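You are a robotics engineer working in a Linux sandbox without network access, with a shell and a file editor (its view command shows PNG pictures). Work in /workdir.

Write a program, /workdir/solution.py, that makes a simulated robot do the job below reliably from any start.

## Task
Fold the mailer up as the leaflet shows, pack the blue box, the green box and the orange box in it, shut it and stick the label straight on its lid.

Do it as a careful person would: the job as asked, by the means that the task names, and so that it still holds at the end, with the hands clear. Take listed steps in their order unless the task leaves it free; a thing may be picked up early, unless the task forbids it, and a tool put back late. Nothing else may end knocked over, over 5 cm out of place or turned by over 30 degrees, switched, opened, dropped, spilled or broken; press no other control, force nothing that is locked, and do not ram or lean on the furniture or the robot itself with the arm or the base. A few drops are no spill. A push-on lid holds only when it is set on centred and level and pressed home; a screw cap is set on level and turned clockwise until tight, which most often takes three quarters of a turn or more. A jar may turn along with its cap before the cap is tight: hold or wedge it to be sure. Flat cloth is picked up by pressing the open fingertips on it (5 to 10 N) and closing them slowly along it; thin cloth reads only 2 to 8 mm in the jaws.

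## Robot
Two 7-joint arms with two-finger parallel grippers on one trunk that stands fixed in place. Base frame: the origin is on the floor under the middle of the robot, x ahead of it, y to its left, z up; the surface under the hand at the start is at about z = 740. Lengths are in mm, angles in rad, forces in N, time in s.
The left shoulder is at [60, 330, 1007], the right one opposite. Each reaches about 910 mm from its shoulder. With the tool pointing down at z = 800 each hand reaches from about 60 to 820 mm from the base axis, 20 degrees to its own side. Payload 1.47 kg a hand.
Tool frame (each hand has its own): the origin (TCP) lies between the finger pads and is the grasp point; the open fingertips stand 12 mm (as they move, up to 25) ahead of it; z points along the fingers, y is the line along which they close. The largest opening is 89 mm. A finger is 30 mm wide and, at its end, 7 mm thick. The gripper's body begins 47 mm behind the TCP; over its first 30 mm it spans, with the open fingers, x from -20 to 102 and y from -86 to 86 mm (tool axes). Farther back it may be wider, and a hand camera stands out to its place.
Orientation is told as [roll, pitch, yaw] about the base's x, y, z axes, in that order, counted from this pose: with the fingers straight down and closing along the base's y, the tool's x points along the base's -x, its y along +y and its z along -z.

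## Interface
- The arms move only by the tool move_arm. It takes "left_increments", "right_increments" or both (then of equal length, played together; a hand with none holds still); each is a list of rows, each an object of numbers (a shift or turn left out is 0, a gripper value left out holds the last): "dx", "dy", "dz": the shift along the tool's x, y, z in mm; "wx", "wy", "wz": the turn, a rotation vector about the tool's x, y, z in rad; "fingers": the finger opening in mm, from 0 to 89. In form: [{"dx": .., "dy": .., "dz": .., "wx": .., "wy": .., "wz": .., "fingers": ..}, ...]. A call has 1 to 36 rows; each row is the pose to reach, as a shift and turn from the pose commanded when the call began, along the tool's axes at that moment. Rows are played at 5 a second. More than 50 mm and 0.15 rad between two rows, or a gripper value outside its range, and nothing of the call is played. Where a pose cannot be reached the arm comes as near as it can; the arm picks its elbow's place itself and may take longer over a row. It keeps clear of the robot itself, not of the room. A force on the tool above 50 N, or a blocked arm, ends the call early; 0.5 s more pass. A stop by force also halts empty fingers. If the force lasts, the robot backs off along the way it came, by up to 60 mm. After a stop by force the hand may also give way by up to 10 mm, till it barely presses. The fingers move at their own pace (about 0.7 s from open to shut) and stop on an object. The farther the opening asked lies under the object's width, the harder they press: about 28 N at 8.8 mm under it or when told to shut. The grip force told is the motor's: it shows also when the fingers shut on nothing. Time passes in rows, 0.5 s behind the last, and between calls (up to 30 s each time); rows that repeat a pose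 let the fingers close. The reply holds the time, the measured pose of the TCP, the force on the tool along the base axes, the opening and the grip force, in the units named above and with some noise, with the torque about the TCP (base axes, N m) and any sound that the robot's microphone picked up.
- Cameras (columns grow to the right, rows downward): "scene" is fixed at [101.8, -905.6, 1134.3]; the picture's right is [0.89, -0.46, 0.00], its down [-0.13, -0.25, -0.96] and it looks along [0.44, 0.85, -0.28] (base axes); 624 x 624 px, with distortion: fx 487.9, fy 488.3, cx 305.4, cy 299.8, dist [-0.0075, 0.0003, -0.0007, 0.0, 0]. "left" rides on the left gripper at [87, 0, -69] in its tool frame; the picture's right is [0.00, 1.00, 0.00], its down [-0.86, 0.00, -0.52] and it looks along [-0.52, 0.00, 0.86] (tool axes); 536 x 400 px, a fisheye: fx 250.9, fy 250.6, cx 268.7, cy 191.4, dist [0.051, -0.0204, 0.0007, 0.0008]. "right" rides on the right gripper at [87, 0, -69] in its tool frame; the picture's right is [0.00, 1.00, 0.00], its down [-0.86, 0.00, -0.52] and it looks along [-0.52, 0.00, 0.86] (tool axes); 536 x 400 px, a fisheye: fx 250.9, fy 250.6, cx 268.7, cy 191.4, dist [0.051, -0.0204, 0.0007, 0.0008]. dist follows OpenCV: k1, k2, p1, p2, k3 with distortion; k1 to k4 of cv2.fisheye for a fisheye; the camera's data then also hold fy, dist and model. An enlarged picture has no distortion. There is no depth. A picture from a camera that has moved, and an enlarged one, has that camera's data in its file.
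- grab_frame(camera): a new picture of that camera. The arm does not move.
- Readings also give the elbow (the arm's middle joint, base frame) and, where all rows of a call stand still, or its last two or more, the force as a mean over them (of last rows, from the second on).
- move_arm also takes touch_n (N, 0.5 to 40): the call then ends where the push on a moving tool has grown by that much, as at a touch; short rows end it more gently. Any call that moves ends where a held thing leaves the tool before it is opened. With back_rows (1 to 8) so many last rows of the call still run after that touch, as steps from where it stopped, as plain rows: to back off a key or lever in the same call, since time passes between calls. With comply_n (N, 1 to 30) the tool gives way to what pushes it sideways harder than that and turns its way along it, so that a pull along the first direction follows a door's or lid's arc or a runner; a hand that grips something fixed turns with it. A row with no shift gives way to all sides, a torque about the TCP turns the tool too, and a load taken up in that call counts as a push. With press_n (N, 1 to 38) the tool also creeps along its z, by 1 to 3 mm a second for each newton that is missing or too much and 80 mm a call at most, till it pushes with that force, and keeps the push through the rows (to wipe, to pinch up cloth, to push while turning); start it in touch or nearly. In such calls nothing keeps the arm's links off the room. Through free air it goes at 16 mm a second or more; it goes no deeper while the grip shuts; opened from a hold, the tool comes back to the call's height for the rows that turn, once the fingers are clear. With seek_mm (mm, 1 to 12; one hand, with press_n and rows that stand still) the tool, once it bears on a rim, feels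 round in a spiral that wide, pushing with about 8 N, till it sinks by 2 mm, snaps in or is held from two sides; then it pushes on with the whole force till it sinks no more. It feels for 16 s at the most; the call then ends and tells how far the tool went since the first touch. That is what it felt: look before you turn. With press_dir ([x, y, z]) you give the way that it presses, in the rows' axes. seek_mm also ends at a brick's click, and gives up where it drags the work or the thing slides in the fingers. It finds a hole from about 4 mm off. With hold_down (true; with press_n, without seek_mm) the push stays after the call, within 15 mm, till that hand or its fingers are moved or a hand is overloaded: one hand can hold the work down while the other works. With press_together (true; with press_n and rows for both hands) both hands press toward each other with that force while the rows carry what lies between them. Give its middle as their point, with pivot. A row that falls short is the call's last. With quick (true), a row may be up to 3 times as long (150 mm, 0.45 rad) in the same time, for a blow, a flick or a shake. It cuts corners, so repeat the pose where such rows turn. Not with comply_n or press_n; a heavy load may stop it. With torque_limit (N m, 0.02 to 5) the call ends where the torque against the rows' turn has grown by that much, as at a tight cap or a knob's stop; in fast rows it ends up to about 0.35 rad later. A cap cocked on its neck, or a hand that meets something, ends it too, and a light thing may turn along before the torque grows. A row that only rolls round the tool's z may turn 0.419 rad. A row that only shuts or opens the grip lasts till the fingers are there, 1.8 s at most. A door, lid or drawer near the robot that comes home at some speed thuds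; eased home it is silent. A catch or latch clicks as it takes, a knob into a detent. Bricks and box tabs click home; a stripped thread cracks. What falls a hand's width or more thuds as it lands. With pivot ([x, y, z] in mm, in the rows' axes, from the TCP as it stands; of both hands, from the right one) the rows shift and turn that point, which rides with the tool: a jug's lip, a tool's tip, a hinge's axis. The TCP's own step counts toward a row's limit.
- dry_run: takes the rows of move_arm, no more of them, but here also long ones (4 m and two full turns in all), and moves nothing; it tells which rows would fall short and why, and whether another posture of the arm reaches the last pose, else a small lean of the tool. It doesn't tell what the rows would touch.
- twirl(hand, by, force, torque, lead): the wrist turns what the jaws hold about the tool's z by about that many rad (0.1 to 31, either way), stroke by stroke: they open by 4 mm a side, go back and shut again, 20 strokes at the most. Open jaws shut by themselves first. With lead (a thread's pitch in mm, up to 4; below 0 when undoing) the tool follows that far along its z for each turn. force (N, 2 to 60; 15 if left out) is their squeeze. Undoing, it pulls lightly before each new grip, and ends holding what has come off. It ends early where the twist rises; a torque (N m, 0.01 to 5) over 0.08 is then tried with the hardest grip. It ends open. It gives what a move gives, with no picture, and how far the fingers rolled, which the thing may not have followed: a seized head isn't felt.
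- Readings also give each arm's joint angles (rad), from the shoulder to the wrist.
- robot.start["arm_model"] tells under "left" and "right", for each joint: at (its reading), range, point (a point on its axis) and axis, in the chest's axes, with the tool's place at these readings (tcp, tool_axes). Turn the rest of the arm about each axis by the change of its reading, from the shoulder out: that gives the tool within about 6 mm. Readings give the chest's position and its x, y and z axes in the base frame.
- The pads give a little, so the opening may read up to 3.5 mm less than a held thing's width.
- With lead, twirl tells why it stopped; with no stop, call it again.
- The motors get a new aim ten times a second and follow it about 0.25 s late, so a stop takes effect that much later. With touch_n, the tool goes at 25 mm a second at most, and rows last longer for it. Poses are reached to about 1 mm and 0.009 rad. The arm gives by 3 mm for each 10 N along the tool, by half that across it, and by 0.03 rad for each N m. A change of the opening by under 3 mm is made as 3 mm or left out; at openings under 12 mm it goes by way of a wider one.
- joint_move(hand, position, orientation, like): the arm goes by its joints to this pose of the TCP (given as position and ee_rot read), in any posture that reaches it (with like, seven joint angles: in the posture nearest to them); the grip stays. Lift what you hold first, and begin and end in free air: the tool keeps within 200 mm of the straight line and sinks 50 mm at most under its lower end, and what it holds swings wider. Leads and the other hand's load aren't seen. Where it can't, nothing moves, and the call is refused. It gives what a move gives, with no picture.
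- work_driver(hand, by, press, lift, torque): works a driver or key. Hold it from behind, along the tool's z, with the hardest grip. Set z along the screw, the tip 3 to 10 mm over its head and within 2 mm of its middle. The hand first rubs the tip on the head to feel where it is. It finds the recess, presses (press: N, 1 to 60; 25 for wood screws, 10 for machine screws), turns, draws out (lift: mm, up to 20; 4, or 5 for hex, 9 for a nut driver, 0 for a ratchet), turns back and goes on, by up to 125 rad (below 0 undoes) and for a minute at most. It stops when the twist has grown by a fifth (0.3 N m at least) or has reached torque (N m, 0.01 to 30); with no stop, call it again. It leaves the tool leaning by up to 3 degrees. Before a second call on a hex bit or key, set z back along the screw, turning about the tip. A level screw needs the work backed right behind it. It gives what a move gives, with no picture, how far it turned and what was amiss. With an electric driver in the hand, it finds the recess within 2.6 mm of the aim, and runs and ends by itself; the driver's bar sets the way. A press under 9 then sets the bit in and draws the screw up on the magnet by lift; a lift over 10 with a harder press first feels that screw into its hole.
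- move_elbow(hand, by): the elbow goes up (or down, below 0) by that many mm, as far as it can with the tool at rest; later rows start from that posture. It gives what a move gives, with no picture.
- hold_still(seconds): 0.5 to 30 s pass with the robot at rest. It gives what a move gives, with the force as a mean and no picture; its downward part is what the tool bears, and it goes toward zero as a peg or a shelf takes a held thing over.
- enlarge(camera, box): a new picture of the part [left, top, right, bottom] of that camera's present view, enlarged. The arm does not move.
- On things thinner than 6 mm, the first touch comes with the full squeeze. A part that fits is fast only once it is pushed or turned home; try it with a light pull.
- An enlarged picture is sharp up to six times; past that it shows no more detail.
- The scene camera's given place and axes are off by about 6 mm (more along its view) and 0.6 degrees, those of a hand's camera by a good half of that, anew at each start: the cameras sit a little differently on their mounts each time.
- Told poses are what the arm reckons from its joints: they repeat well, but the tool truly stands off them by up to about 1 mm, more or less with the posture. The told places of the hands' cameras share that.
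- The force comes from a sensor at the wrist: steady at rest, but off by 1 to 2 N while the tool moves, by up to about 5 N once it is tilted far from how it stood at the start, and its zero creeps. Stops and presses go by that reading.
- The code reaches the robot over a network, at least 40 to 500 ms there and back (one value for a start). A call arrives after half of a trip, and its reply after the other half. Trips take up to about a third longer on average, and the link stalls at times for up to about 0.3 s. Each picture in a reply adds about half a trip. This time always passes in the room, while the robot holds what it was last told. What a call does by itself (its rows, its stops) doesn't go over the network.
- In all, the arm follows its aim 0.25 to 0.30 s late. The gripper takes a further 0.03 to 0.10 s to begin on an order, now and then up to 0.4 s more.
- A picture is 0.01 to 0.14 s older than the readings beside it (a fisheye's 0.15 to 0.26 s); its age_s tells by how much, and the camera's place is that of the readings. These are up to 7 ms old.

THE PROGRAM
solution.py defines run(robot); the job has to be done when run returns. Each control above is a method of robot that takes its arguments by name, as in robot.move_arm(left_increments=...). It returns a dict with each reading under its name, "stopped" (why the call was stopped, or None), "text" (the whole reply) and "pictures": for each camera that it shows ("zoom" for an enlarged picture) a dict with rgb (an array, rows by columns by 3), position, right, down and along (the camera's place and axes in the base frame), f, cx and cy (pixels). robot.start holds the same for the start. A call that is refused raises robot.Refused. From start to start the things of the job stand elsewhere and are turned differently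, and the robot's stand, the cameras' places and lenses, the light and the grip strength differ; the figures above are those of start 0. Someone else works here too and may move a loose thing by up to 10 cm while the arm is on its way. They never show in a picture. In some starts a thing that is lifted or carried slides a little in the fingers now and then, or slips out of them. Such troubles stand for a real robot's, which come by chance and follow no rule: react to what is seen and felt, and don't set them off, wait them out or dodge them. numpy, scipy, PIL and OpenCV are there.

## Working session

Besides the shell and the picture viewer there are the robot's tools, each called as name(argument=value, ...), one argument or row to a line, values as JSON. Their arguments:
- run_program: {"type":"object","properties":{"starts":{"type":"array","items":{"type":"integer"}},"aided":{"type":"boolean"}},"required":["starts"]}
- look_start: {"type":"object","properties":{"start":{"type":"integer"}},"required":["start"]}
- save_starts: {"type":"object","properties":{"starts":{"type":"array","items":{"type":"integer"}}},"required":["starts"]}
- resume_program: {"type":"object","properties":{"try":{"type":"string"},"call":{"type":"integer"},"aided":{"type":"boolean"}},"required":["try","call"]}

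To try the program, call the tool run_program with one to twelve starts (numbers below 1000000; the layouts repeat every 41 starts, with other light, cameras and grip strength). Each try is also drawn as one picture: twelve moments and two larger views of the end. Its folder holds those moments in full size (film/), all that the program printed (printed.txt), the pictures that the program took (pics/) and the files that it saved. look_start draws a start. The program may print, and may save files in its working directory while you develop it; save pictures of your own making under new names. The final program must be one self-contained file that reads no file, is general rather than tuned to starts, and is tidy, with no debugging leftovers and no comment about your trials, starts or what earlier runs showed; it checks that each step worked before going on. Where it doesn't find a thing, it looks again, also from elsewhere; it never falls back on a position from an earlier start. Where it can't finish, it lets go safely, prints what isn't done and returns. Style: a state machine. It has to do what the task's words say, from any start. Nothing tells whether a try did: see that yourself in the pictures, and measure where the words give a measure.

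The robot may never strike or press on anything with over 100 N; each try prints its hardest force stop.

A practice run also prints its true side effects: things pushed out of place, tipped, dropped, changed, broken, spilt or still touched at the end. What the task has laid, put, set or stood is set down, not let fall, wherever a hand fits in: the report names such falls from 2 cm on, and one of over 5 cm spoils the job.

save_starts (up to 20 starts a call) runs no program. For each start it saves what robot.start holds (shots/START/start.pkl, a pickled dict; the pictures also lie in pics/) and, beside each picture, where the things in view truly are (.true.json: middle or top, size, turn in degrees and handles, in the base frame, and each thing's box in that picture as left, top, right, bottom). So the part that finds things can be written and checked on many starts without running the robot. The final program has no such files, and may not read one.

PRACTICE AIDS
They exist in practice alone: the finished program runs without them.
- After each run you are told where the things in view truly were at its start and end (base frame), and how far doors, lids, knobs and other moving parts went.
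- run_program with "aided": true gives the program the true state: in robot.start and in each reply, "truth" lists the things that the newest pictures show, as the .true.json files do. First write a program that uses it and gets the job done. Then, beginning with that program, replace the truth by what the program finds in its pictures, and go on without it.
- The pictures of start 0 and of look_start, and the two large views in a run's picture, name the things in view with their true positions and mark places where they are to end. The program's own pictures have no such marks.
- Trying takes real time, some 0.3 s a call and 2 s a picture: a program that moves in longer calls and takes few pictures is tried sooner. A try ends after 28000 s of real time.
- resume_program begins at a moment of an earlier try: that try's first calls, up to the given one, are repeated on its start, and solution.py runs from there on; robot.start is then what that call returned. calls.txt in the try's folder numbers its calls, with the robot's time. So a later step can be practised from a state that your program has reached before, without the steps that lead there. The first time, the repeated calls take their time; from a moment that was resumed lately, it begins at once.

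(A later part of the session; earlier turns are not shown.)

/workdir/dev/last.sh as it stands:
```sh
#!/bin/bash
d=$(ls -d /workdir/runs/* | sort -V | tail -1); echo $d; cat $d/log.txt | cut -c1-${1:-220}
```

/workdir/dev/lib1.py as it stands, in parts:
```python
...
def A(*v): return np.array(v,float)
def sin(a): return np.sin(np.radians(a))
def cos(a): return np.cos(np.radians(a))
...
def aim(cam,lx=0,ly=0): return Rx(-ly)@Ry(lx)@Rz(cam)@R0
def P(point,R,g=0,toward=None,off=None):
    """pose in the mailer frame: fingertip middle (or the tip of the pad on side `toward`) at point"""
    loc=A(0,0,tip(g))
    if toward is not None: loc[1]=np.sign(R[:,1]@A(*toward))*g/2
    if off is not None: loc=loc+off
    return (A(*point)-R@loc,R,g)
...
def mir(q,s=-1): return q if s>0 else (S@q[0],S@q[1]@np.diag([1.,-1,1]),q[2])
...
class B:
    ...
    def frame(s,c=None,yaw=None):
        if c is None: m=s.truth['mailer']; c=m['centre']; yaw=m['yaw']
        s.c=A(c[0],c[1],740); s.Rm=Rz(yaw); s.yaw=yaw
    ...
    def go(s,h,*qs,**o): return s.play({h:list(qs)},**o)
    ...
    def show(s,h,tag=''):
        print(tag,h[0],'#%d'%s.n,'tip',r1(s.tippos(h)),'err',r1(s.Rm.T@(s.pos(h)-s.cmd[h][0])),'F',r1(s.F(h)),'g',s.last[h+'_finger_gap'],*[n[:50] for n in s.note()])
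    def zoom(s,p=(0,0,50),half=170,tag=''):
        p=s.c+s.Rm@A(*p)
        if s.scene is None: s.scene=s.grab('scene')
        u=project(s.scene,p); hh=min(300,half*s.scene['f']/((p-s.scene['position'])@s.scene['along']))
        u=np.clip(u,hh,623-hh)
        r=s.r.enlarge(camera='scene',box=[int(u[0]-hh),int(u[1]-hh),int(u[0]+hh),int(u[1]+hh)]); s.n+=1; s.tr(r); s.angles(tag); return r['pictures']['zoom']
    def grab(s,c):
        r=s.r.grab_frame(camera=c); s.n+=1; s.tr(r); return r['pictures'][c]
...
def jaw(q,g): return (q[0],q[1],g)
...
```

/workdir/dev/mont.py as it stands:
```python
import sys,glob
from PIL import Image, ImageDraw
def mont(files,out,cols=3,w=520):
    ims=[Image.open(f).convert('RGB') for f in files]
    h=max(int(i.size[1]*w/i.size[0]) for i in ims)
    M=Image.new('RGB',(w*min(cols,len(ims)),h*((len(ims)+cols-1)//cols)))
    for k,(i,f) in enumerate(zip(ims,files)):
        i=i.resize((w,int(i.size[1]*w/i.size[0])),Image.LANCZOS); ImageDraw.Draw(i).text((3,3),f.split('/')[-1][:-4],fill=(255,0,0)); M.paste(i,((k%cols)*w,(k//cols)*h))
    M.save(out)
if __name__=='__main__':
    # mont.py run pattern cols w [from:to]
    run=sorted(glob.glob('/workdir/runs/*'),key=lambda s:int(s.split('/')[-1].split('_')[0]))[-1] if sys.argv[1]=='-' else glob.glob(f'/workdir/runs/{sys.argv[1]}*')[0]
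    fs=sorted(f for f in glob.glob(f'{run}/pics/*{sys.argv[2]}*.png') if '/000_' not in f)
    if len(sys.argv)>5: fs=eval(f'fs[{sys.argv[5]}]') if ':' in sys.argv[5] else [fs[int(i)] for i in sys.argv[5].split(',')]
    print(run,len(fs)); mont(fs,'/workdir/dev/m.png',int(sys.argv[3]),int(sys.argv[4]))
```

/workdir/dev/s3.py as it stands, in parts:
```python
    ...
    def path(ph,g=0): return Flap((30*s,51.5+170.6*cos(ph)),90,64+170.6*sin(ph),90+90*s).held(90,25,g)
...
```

resume_program(
  try="037_start4",
  call=138,
  aided=true,
)

```text
start 4: the program crashed; ended at 307 s after 26 calls; force stops 1, the hardest at 50 N; side effects: sp mailer front is still touched; sp mailer lid is still touched; sp mailer left back ear is still touched; sp mailer flap is still touched; sp mailer right dust is still touched; picture: runs/039_start4/film.png
truly, at the start (base frame, mm): mailer middle [456.0, 66.0, 741.0], turned -86.0 degrees; blue box middle [428.0, 402.0, 748.0], turned -52.0 degrees; mailer inside top [460.0, 66.0, 743.0], turned -86.0 degrees; green box middle [547.0, 429.0, 748.0], turned 31.0 degrees; orange box middle [612.0, 286.0, 748.0], turned -41.0 degrees; label middle [445.0, -289.0, 800.0], turned -123.0 degrees; mailer right outer wall middle [464.0, -63.0, 741.0], turned to -0.0 degrees (shut 90.0, open 0.0); mailer right wall top middle [467.0, -102.0, 741.0], turned to -0.0 degrees (shut 90.0, open 0.0); mailer right front ear middle [378.0, -53.0, 741.0], turned to -0.0 degrees (shut 90.0, open 0.0); mailer right back ear middle [549.0, -41.0, 741.0], turned to 0.0 degrees (shut 90.0, open 0.0); mailer right inner wall middle [470.0, -140.0, 741.0], turned to -0.0 degrees (shut 90.0, open 0.0); mailer front wall middle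 [369.0, 60.0, 741.0], turned to 0.0 degrees (shut 90.0, open 0.0); mailer back wall middle [542.0, 72.0, 741.0], turned to -0.0 degrees (shut 90.0, open 0.0); mailer right lid wing middle [634.0, -30.0, 741.0], turned to 0.0 degrees (shut 90.0, open 0.0); mailer lid middle [628.0, 77.0, 741.0], turned to -0.0 degrees (shut 90.0, open 0.0); mailer left front ear middle [363.0, 172.0, 741.0], turned to -0.0 degrees (shut 90.0, open 0.0)
truly, at the end (base frame, mm): mailer middle [356.0, 153.0, 742.0], turned -127.0 degrees; blue box middle [433.0, 408.0, 748.0], turned -41.0 degrees; mailer inside top [360.0, 150.0, 743.0], turned -127.0 degrees; green box middle [547.0, 429.0, 748.0], turned 31.0 degrees; orange box middle [612.0, 286.0, 748.0], turned -41.0 degrees; label middle [445.0, -289.0, 800.0], turned -123.0 degrees; mailer left back ear middle [428.0, 193.0, 775.0], turned to 129.1 degrees (shut 90.0, open 0.0); mailer right lid wing middle [369.0, 58.0, 864.0], turned to -122.4 degrees (shut 90.0, open 0.0); mailer left front ear middle [387.0, 242.0, 776.0], turned to 91.3 degrees (shut 90.0, open 0.0); mailer back wall middle [397.0, 122.0, 777.0], turned to 91.5 degrees (shut 90.0, open 0.0); mailer left outer wall middle [434.0, 255.0, 742.0], turned to 0.1 degrees (shut 90.0, open 0.0); mailer left lid wing middle [457.0, 212.0, 861.0], turned to 0.3 degrees (shut 90.0, open 0.0); mailer lid middle [392.0, 126.0, 862.0], turned to 4.4 degrees (shut 90.0, open 0.0); mailer front wall middle [315.0, 184.0, 777.0], turned to 89.0 degrees (shut 90.0, open 0.0); mailer left wall top middle [458.0, 286.0, 742.0], turned to 0.1 degrees (shut 90.0, open 0.0); mailer tuck flap middle [379.0, 135.0, 942.0], turned to 13.6 degrees (shut 90.0, open 0.0)
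truly, parts that move: mailer right outer wall turns from 90 (shut) to 0 (open) degrees: -0 at the start, -0 to 0.9 on the way, 0.5 at the end; mailer right wall top turns from 90 (shut) to 0 (open) degrees: -0 at the start, -0.1 to 7 on the way, 7 at the end; mailer right front ear turns from 90 (shut) to 0 (open) degrees: -0 at the start, -0 to 89.7 on the way, 89.7 at the end; mailer right back ear turns from 90 (shut) to 0 (open) degrees: 0 at the start, 0 to 87.3 on the way, 87.3 at the end; mailer right inner wall turns from 90 (shut) to 0 (open) degrees: -0 at the start, -0.1 to 6.4 on the way, 6.4 at the end; mailer front wall turns from 90 (shut) to 0 (open) degrees: 0 at the start, 0 to 92.2 on the way, 89 at the end; mailer back wall turns from 90 (shut) to 0 (open) degrees: -0 at the start, -0 to 91.6 on the way, 91.5 at the end; mailer right lid wing turns from 90 (shut) to 0 (open) degrees: 0 at the start, -122.9 to 0.7 on the way, -122.4 at the end
Traceback (most recent call last):
  File "solution.py", line 293, in run
    roll2(b,1)
    ~~~~~^^^^^
  File "solution.py", line 278, in roll2
    b.go(w,*[strip(t) for t in range(20,81,4)],*[top(t) for t in range(0,86,10)],top(85)); b.show(w,'t85'); b.zoom((70*s,0,60),150)
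    ~~~~^^^^^^^^^^^^^^^^^^^^^^^^^^^^^^^^^^^^^^^^^^^^^^^^^^^^^^^^^^^^^^^^^^^^^^^^^^^^^^^^^
  File "solution.py", line 127, in go
    def go(s,h,*qs,**o): return s.play({h:list(qs)},**o)
                                ~~~~~~^^^^^^^^^^^^^^^^^^
  File "solution.py", line 123, in play
    if s.last['stopped'] and 'as was asked' not in str(s.last['stopped']) and 'touch_n' not in o: s.zoom(); raise RuntimeError(s.last['stopped'])
                                                                                                            ^^^^^^^^^^^^^^^^^^^^^^^^^^^^^^^^^^^^^
RuntimeError: stopped in row 26 (right hand): the force on the tool passed its limit at 50 N (the readings are from after the stop); the commanded pose is now the measured one
```

```bash
cd /workdir && dev/last.sh 170 | grep -v ^jump
```

```text
/workdir/runs/039_start4
   @  #141 bw=86 fw=92 lfe=91 lid=4 rbe=87 rfe=90 row=1 tf=-36 ([402.0, 93.0, 743.0], -87.0, 1)
   @  #145 bw=42 fw=91 lbe=90 lfe=91 rbe=87 rfe=90 ([402.0, 93.0, 741.0], -87.0, 0)
ear l #149 tip [-89.8, 53.9, 33.8] err [0.2, -0.5, -0.6] F [0.1, -1.9, 0.4] g 2.7
up l #150 tip [-90.0, 29.1, 24.8] err [0.0, 0.6, 0.5] F [1.1, 1.2, 0.5] g 2.7
   @  #151 bw=91 fw=91 lbe=90 lfe=91 rbe=87 rfe=90 ([402.0, 93.0, 742.0], -87.0, 0)
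   @  #156 bw=90 fw=82 lbe=90 lfe=91 ([402.0, 93.0, 741.0], -87.0, 0)
down l #162 tip [-90.7, 27.5, 24.4] err [-0.9, -1.1, 2.0] F [-0.0, -4.1, 7.4] g 2.7
NOTE #163 right [2.2, -11.9, 23.8] [9.0, 1.3, 5.1] [-0.981, -0.065, 1.812, 2.498, -0.471, 0.187, -1.96] ['stopped in row 26 (right hand): the force on the tool passed its
   @  #164 bw=92 fw=89 lbe=129 lfe=91 lid=4 rlw=-122 tf=14 ([356.0, 153.0, 742.0], -127.0, 0)
```

```bash
cd /workdir && ls runs/039_start4/film; tail -8 runs/039_start4/calls.txt; grep jump runs/039_start4/log.txt runs/038_start4/log.txt; python3 - <<'EOF'
import glob,sys; sys.path.insert(0,'dev')
from mont import mont
mont(sorted(glob.glob('runs/039_start4/film/*'))[-6:],'dev/m.png',3,520)
EOF
```

```text
00_256s.png
01_256s.png
02_262s.png
03_262s.png
04_262s.png
05_276s.png
06_276s.png
07_294s.png
08_294s.png
09_294s.png
10_307s.png
11_307s.png
157 294.1 s joint_move
158 295.4 s move_arm
159 296.8 s move_arm
160 298.4 s move_arm
161 299.8 s move_arm
162 301.3 s move_arm
163 306.9 s move_arm
164 307.0 s enlarge
runs/039_start4/log.txt:jump l 1.3 [-0.5, 0.5, 0.9, 1.8, -0.3, 1.4, -2.6] [-0.5, 0.5, 0.9, 1.8, -0.2, 1.4, -2.6]
runs/039_start4/log.txt:jump r 2.1 [-1.6, 1.0, 1.8, 2.5, -0.5, 0.9, -2.5] [-1.6, 1.1, 1.8, 2.4, -0.6, 0.9, -2.5]
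runs/038_start4/log.txt:jump l 1.3 [-0.5, 0.6, 0.9, 1.8, -0.3, 1.4, -2.6] [-0.5, 0.6, 0.9, 1.8, -0.3, 1.4, -2.6]
runs/038_start4/log.txt:jump r 2.2 [-1.6, 1.0, 1.8, 2.5, -0.5, 0.9, -2.5] [-1.6, 1.1, 1.8, 2.4, -0.6, 0.9, -2.5]
```

View /workdir/dev/m.png

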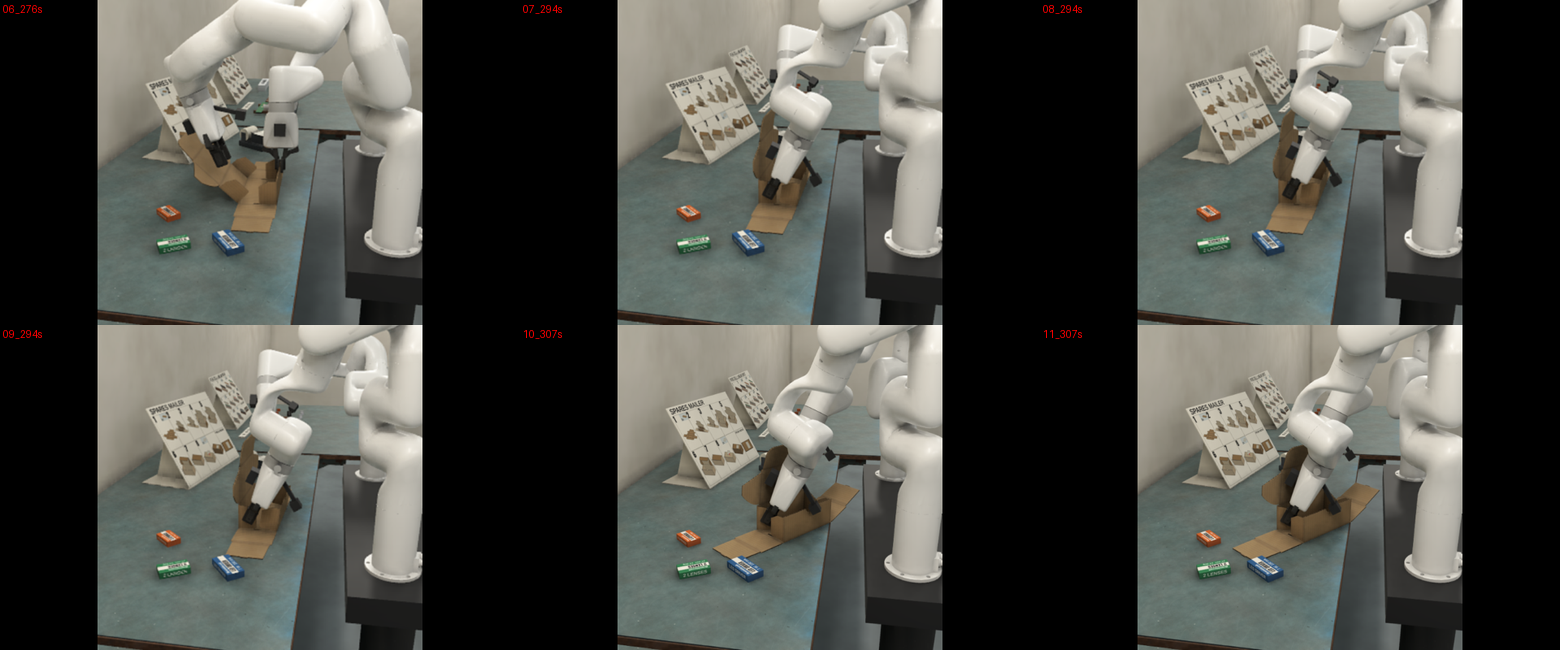

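```bash
cd /workdir && cat > dev/e12.py <<'EOF'
def run(robot):
    b=B(robot,162); b.frame((402,93),-87); s=1; Y=18; L=-26; w='right'; b.cmd['left']=jaw(b.cmd['left'],0); b.cmd[w]=jaw(b.cmd[w],0)
    def strip(t,r=134): n=A(sin(t),0,-cos(t)); return mir(P(A(93.2+r*cos(t),Y,1.5+r*sin(t))+np.interp(t,(10,55),(16,6))*n,aim(90,35,L*t/80),0),s)
    b.zoom((120,0,30),150); b.grab('right')
    for t in (20,24,28,32,40):
        b.go(w,strip(t)); b.show(w,t); b.show('left'); b.zoom((120,0,30),150)
    b.grab('right')
EOF
cat dev/lib1.py dev/s2.py dev/s3.py dev/s4.py dev/e12.py > solution.py
```

```text
(no output)
```

resume_program(
  try="039_start4",
  call=162,
  aided=true,
)

```text
start 4: the program ran to its end; ended at 306 s after 14 calls; force stops 0; side effects: sp mailer left back ear is still touched; sp mailer right inner is still touched; picture: runs/040_start4/film.png
truly, at the start (base frame, mm): mailer middle [456.0, 66.0, 741.0], turned -86.0 degrees; blue box middle [428.0, 402.0, 748.0], turned -52.0 degrees; mailer inside top [460.0, 66.0, 743.0], turned -86.0 degrees; green box middle [547.0, 429.0, 748.0], turned 31.0 degrees; orange box middle [612.0, 286.0, 748.0], turned -41.0 degrees; label middle [445.0, -289.0, 800.0], turned -123.0 degrees; mailer right outer wall middle [464.0, -63.0, 741.0], turned to -0.0 degrees (shut 90.0, open 0.0); mailer right wall top middle [467.0, -102.0, 741.0], turned to -0.0 degrees (shut 90.0, open 0.0); mailer right front ear middle [378.0, -53.0, 741.0], turned to -0.0 degrees (shut 90.0, open 0.0); mailer right back ear middle [549.0, -41.0, 741.0], turned to 0.0 degrees (shut 90.0, open 0.0); mailer right inner wall middle [470.0, -140.0, 741.0], turned to -0.0 degrees (shut 90.0, open 0.0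); mailer front wall middle [369.0, 60.0, 741.0], turned to 0.0 degrees (shut 90.0, open 0.0); mailer back wall middle [542.0, 72.0, 741.0], turned to -0.0 degrees (shut 90.0, open 0.0); mailer right lid wing middle [634.0, -30.0, 741.0], turned to 0.0 degrees (shut 90.0, open 0.0); mailer lid middle [628.0, 77.0, 741.0], turned to -0.0 degrees (shut 90.0, open 0.0); mailer left front ear middle [363.0, 172.0, 741.0], turned to -0.0 degrees (shut 90.0, open 0.0)
truly, at the end (base frame, mm): mailer middle [401.0, 93.0, 742.0], turned -87.0 degrees; blue box middle [428.0, 402.0, 748.0], turned -52.0 degrees; mailer inside top [405.0, 94.0, 744.0], turned -87.0 degrees; green box middle [547.0, 429.0, 748.0], turned 31.0 degrees; orange box middle [612.0, 286.0, 748.0], turned -41.0 degrees; label middle [445.0, -289.0, 800.0], turned -123.0 degrees; mailer left back ear middle [425.0, 184.0, 775.0], turned to 90.4 degrees (shut 90.0, open 0.0); mailer right inner wall middle [408.0, -84.0, 816.0], turned to 7.9 degrees (shut 90.0, open 0.0); mailer left front ear middle [363.0, 181.0, 778.0], turned to 91.3 degrees (shut 90.0, open 0.0); mailer left outer wall middle [395.0, 222.0, 742.0], turned to 0.7 degrees (shut 90.0, open 0.0); mailer left lid wing middle [445.0, 204.0, 861.0], turned to 0.3 degrees (shut 90.0, open 0.0); mailer right wall top middle [407.0, -60.0, 786.0], turned to 8.6 degrees (shut 90.0, open 0.0); mailer left wall top middle [393.0, 261.0, 742.0], turned to 0.0 degrees (shut 90.0, open 0.0); mailer back wall middle [452.0, 96.0, 778.0], turned to 90.8 degrees (shut 90.0, open 0.0); mailer right lid wing middle [454.0, -12.0, 863.0], turned to 0.6 degrees (shut 90.0, open 0.0); mailer front wall middle [344.0, 91.0, 777.0], turned to 82.0 degrees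 (shut 90.0, open 0.0)
truly, parts that move: mailer right outer wall turns from 90 (shut) to 0 (open) degrees: -0 at the start, -0 to 26 on the way, 26 at the end; mailer right wall top turns from 90 (shut) to 0 (open) degrees: -0 at the start, -0.1 to 10.2 on the way, 8.6 at the end; mailer right front ear turns from 90 (shut) to 0 (open) degrees: -0 at the start, -0 to 89.7 on the way, 89.7 at the end; mailer right back ear turns from 90 (shut) to 0 (open) degrees: 0 at the start, 0 to 87.3 on the way, 87.3 at the end; mailer right inner wall turns from 90 (shut) to 0 (open) degrees: -0 at the start, -0.1 to 9.4 on the way, 7.9 at the end; mailer front wall turns from 90 (shut) to 0 (open) degrees: 0 at the start, 0 to 92.2 on the way, 82 at the end; mailer back wall turns from 90 (shut) to 0 (open) degrees: -0 at the start, -0 to 90.8 on the way, 90.8 at the end; mailer right lid wing turns from 90 (shut) to 0 (open) degrees: 0 at the start, 0 to 0.7 on the way, 0.6 at the end
```

```bash
cd /workdir && dev/last.sh 170 | grep -v ^jump; python3 dev/mont.py - "" 4 400
```

```text
/workdir/runs/040_start4
   @  #164 bw=91 fw=82 lbe=90 lfe=91 riw=7 row=12 rwt=7 ([401.0, 93.0, 742.0], -87.0, 0)
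20 r #166 tip [223.8, 18.2, 34.5] err [-0.1, 0.2, 0.1] F [2.6, -0.1, 0.0] g 0.0
 l #166 tip [-90.2, 27.6, 24.2] err [0.1, 0.1, 0.0] F [0.7, -2.3, 6.2] g 2.7
   @  #167 bw=91 fw=82 lbe=90 lfe=91 riw=9 row=14 rwt=10 ([401.0, 93.0, 742.0], -87.0, 0)
24 r #168 tip [221.0, 17.9, 44.5] err [0.2, 0.0, 0.3] F [2.4, -0.3, 0.0] g 0.0
 l #168 tip [-90.2, 27.7, 24.2] err [0.1, 0.2, 0.0] F [0.6, -3.1, 6.7] g 2.7
   @  #169 bw=91 fw=82 lbe=90 lfe=91 riw=9 row=18 rwt=10 ([401.0, 93.0, 742.0], -87.0, 0)
28 r #170 tip [216.8, 18.1, 53.5] err [-0.5, 0.1, -0.2] F [2.1, 0.3, 0.3] g 0.0
 l #170 tip [-90.2, 27.8, 24.2] err [0.1, 0.3, 0.0] F [0.4, -2.2, 6.2] g 2.7
   @  #171 bw=91 fw=82 lbe=90 lfe=91 riw=9 row=22 rwt=10 ([401.0, 93.0, 742.0], -87.0, 0)
32 r #172 tip [212.6, 17.6, 62.7] err [-0.2, -0.2, -0.3] F [2.0, -0.8, 0.2] g 0.0
 l #172 tip [-90.2, 27.8, 24.1] err [0.0, 0.3, -0.1] F [0.7, -2.0, 6.2] g 2.7
   @  #173 bw=91 fw=82 lbe=90 lfe=91 riw=9 row=26 rwt=9 ([401.0, 93.0, 742.0], -87.0, 0)
40 r #174 tip [201.5, 17.8, 80.4] err [-0.4, -0.1, -0.0] F [1.2, -0.7, 0.8] g 0.0
 l #174 tip [-90.1, 27.9, 24.1] err [0.1, 0.4, -0.1] F [0.8, -2.6, 6.4] g 2.7
   @  #175 bw=91 fw=82 lbe=90 lfe=91 riw=8 rwt=9 ([401.0, 93.0, 742.0], -87.0, 0)
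/workdir/runs/040_start4 9
```

View /workdir/dev/m.png

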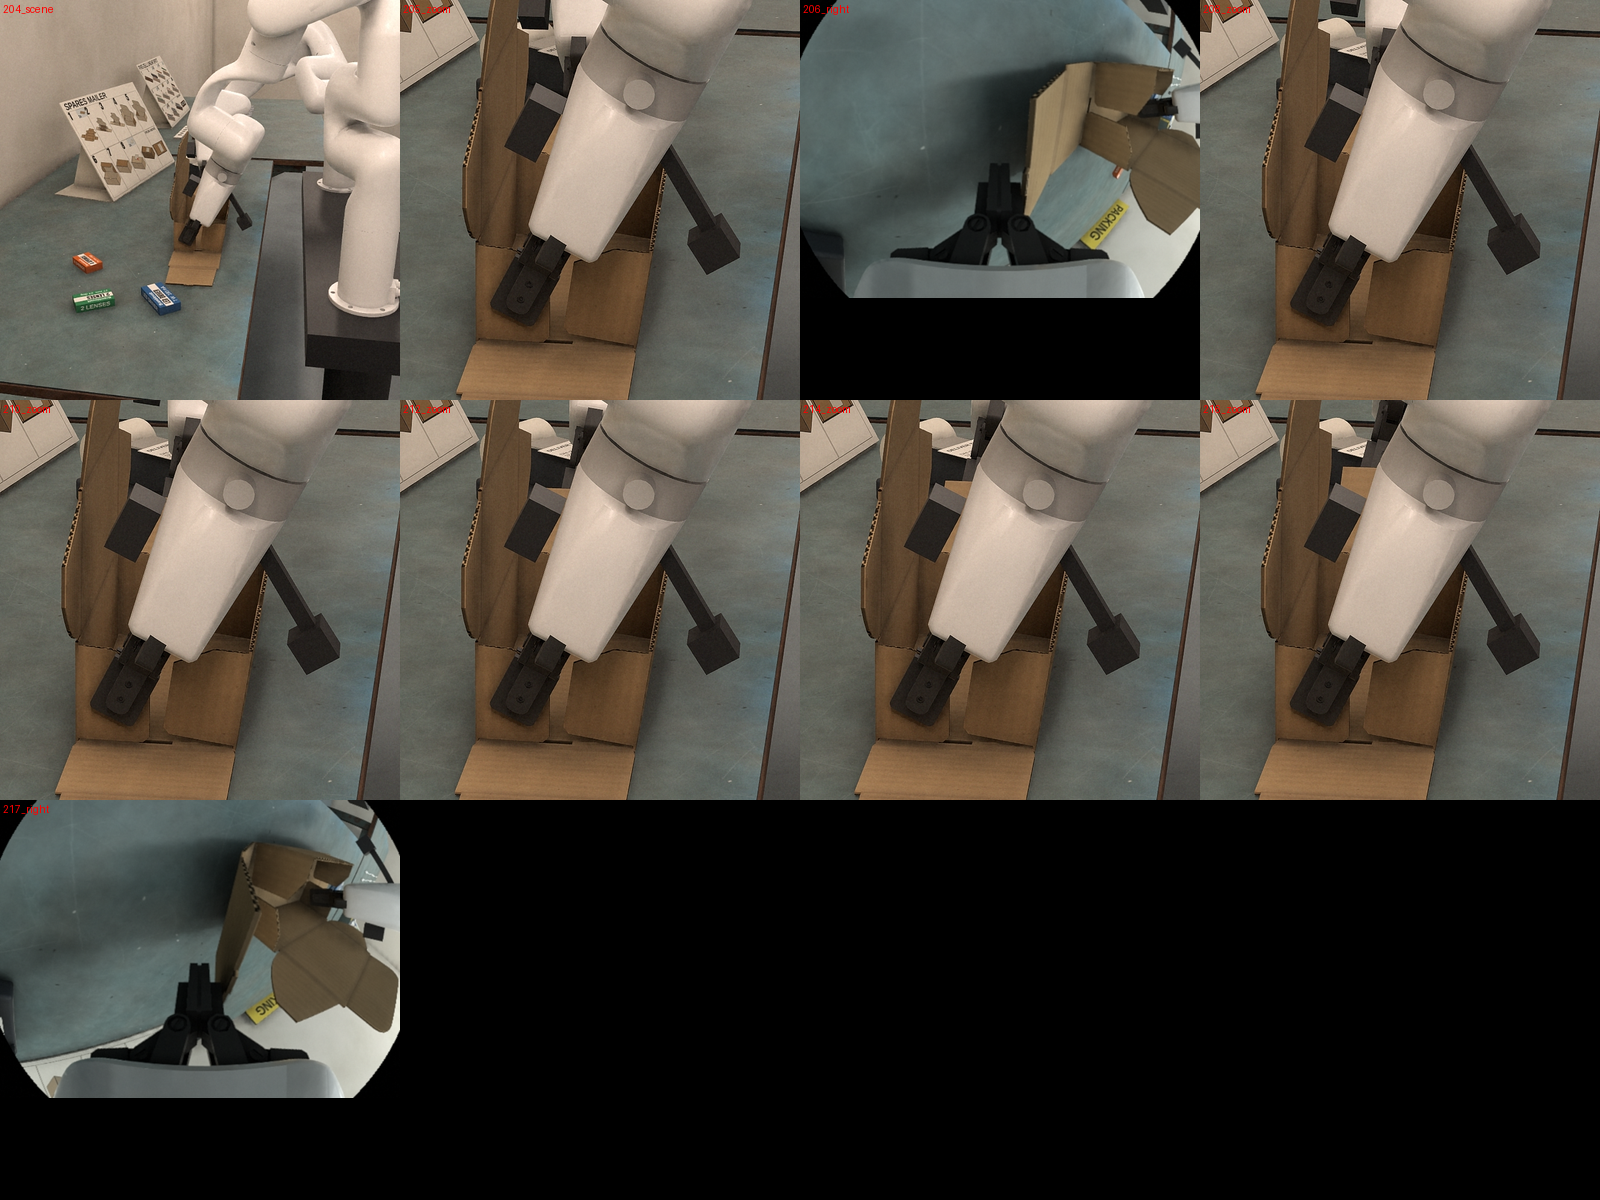

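```bash
cd /workdir; ls; ls dev
```

```text
dev
pics
runs
shots
solution.py
start0
cam.py
e1.py
e10.py
e11.py
e12.py
e13.py
e14.py
e15.py
e2.py
e3.py
e4.py
e5.py
e6.py
e7.py
e8.py
e9.py
geo.py
geo0.py
kin.py
last.sh
lib0.py
lib1.py
m.png
m_r0.png
m_r1.png
m_s0.png
m_s1.png
mont.py
o.png
s1.py
s2.py
s3.py
s4.py
t1.py
t2.py
t3.py
t4.py
t5.py
truth.py
```

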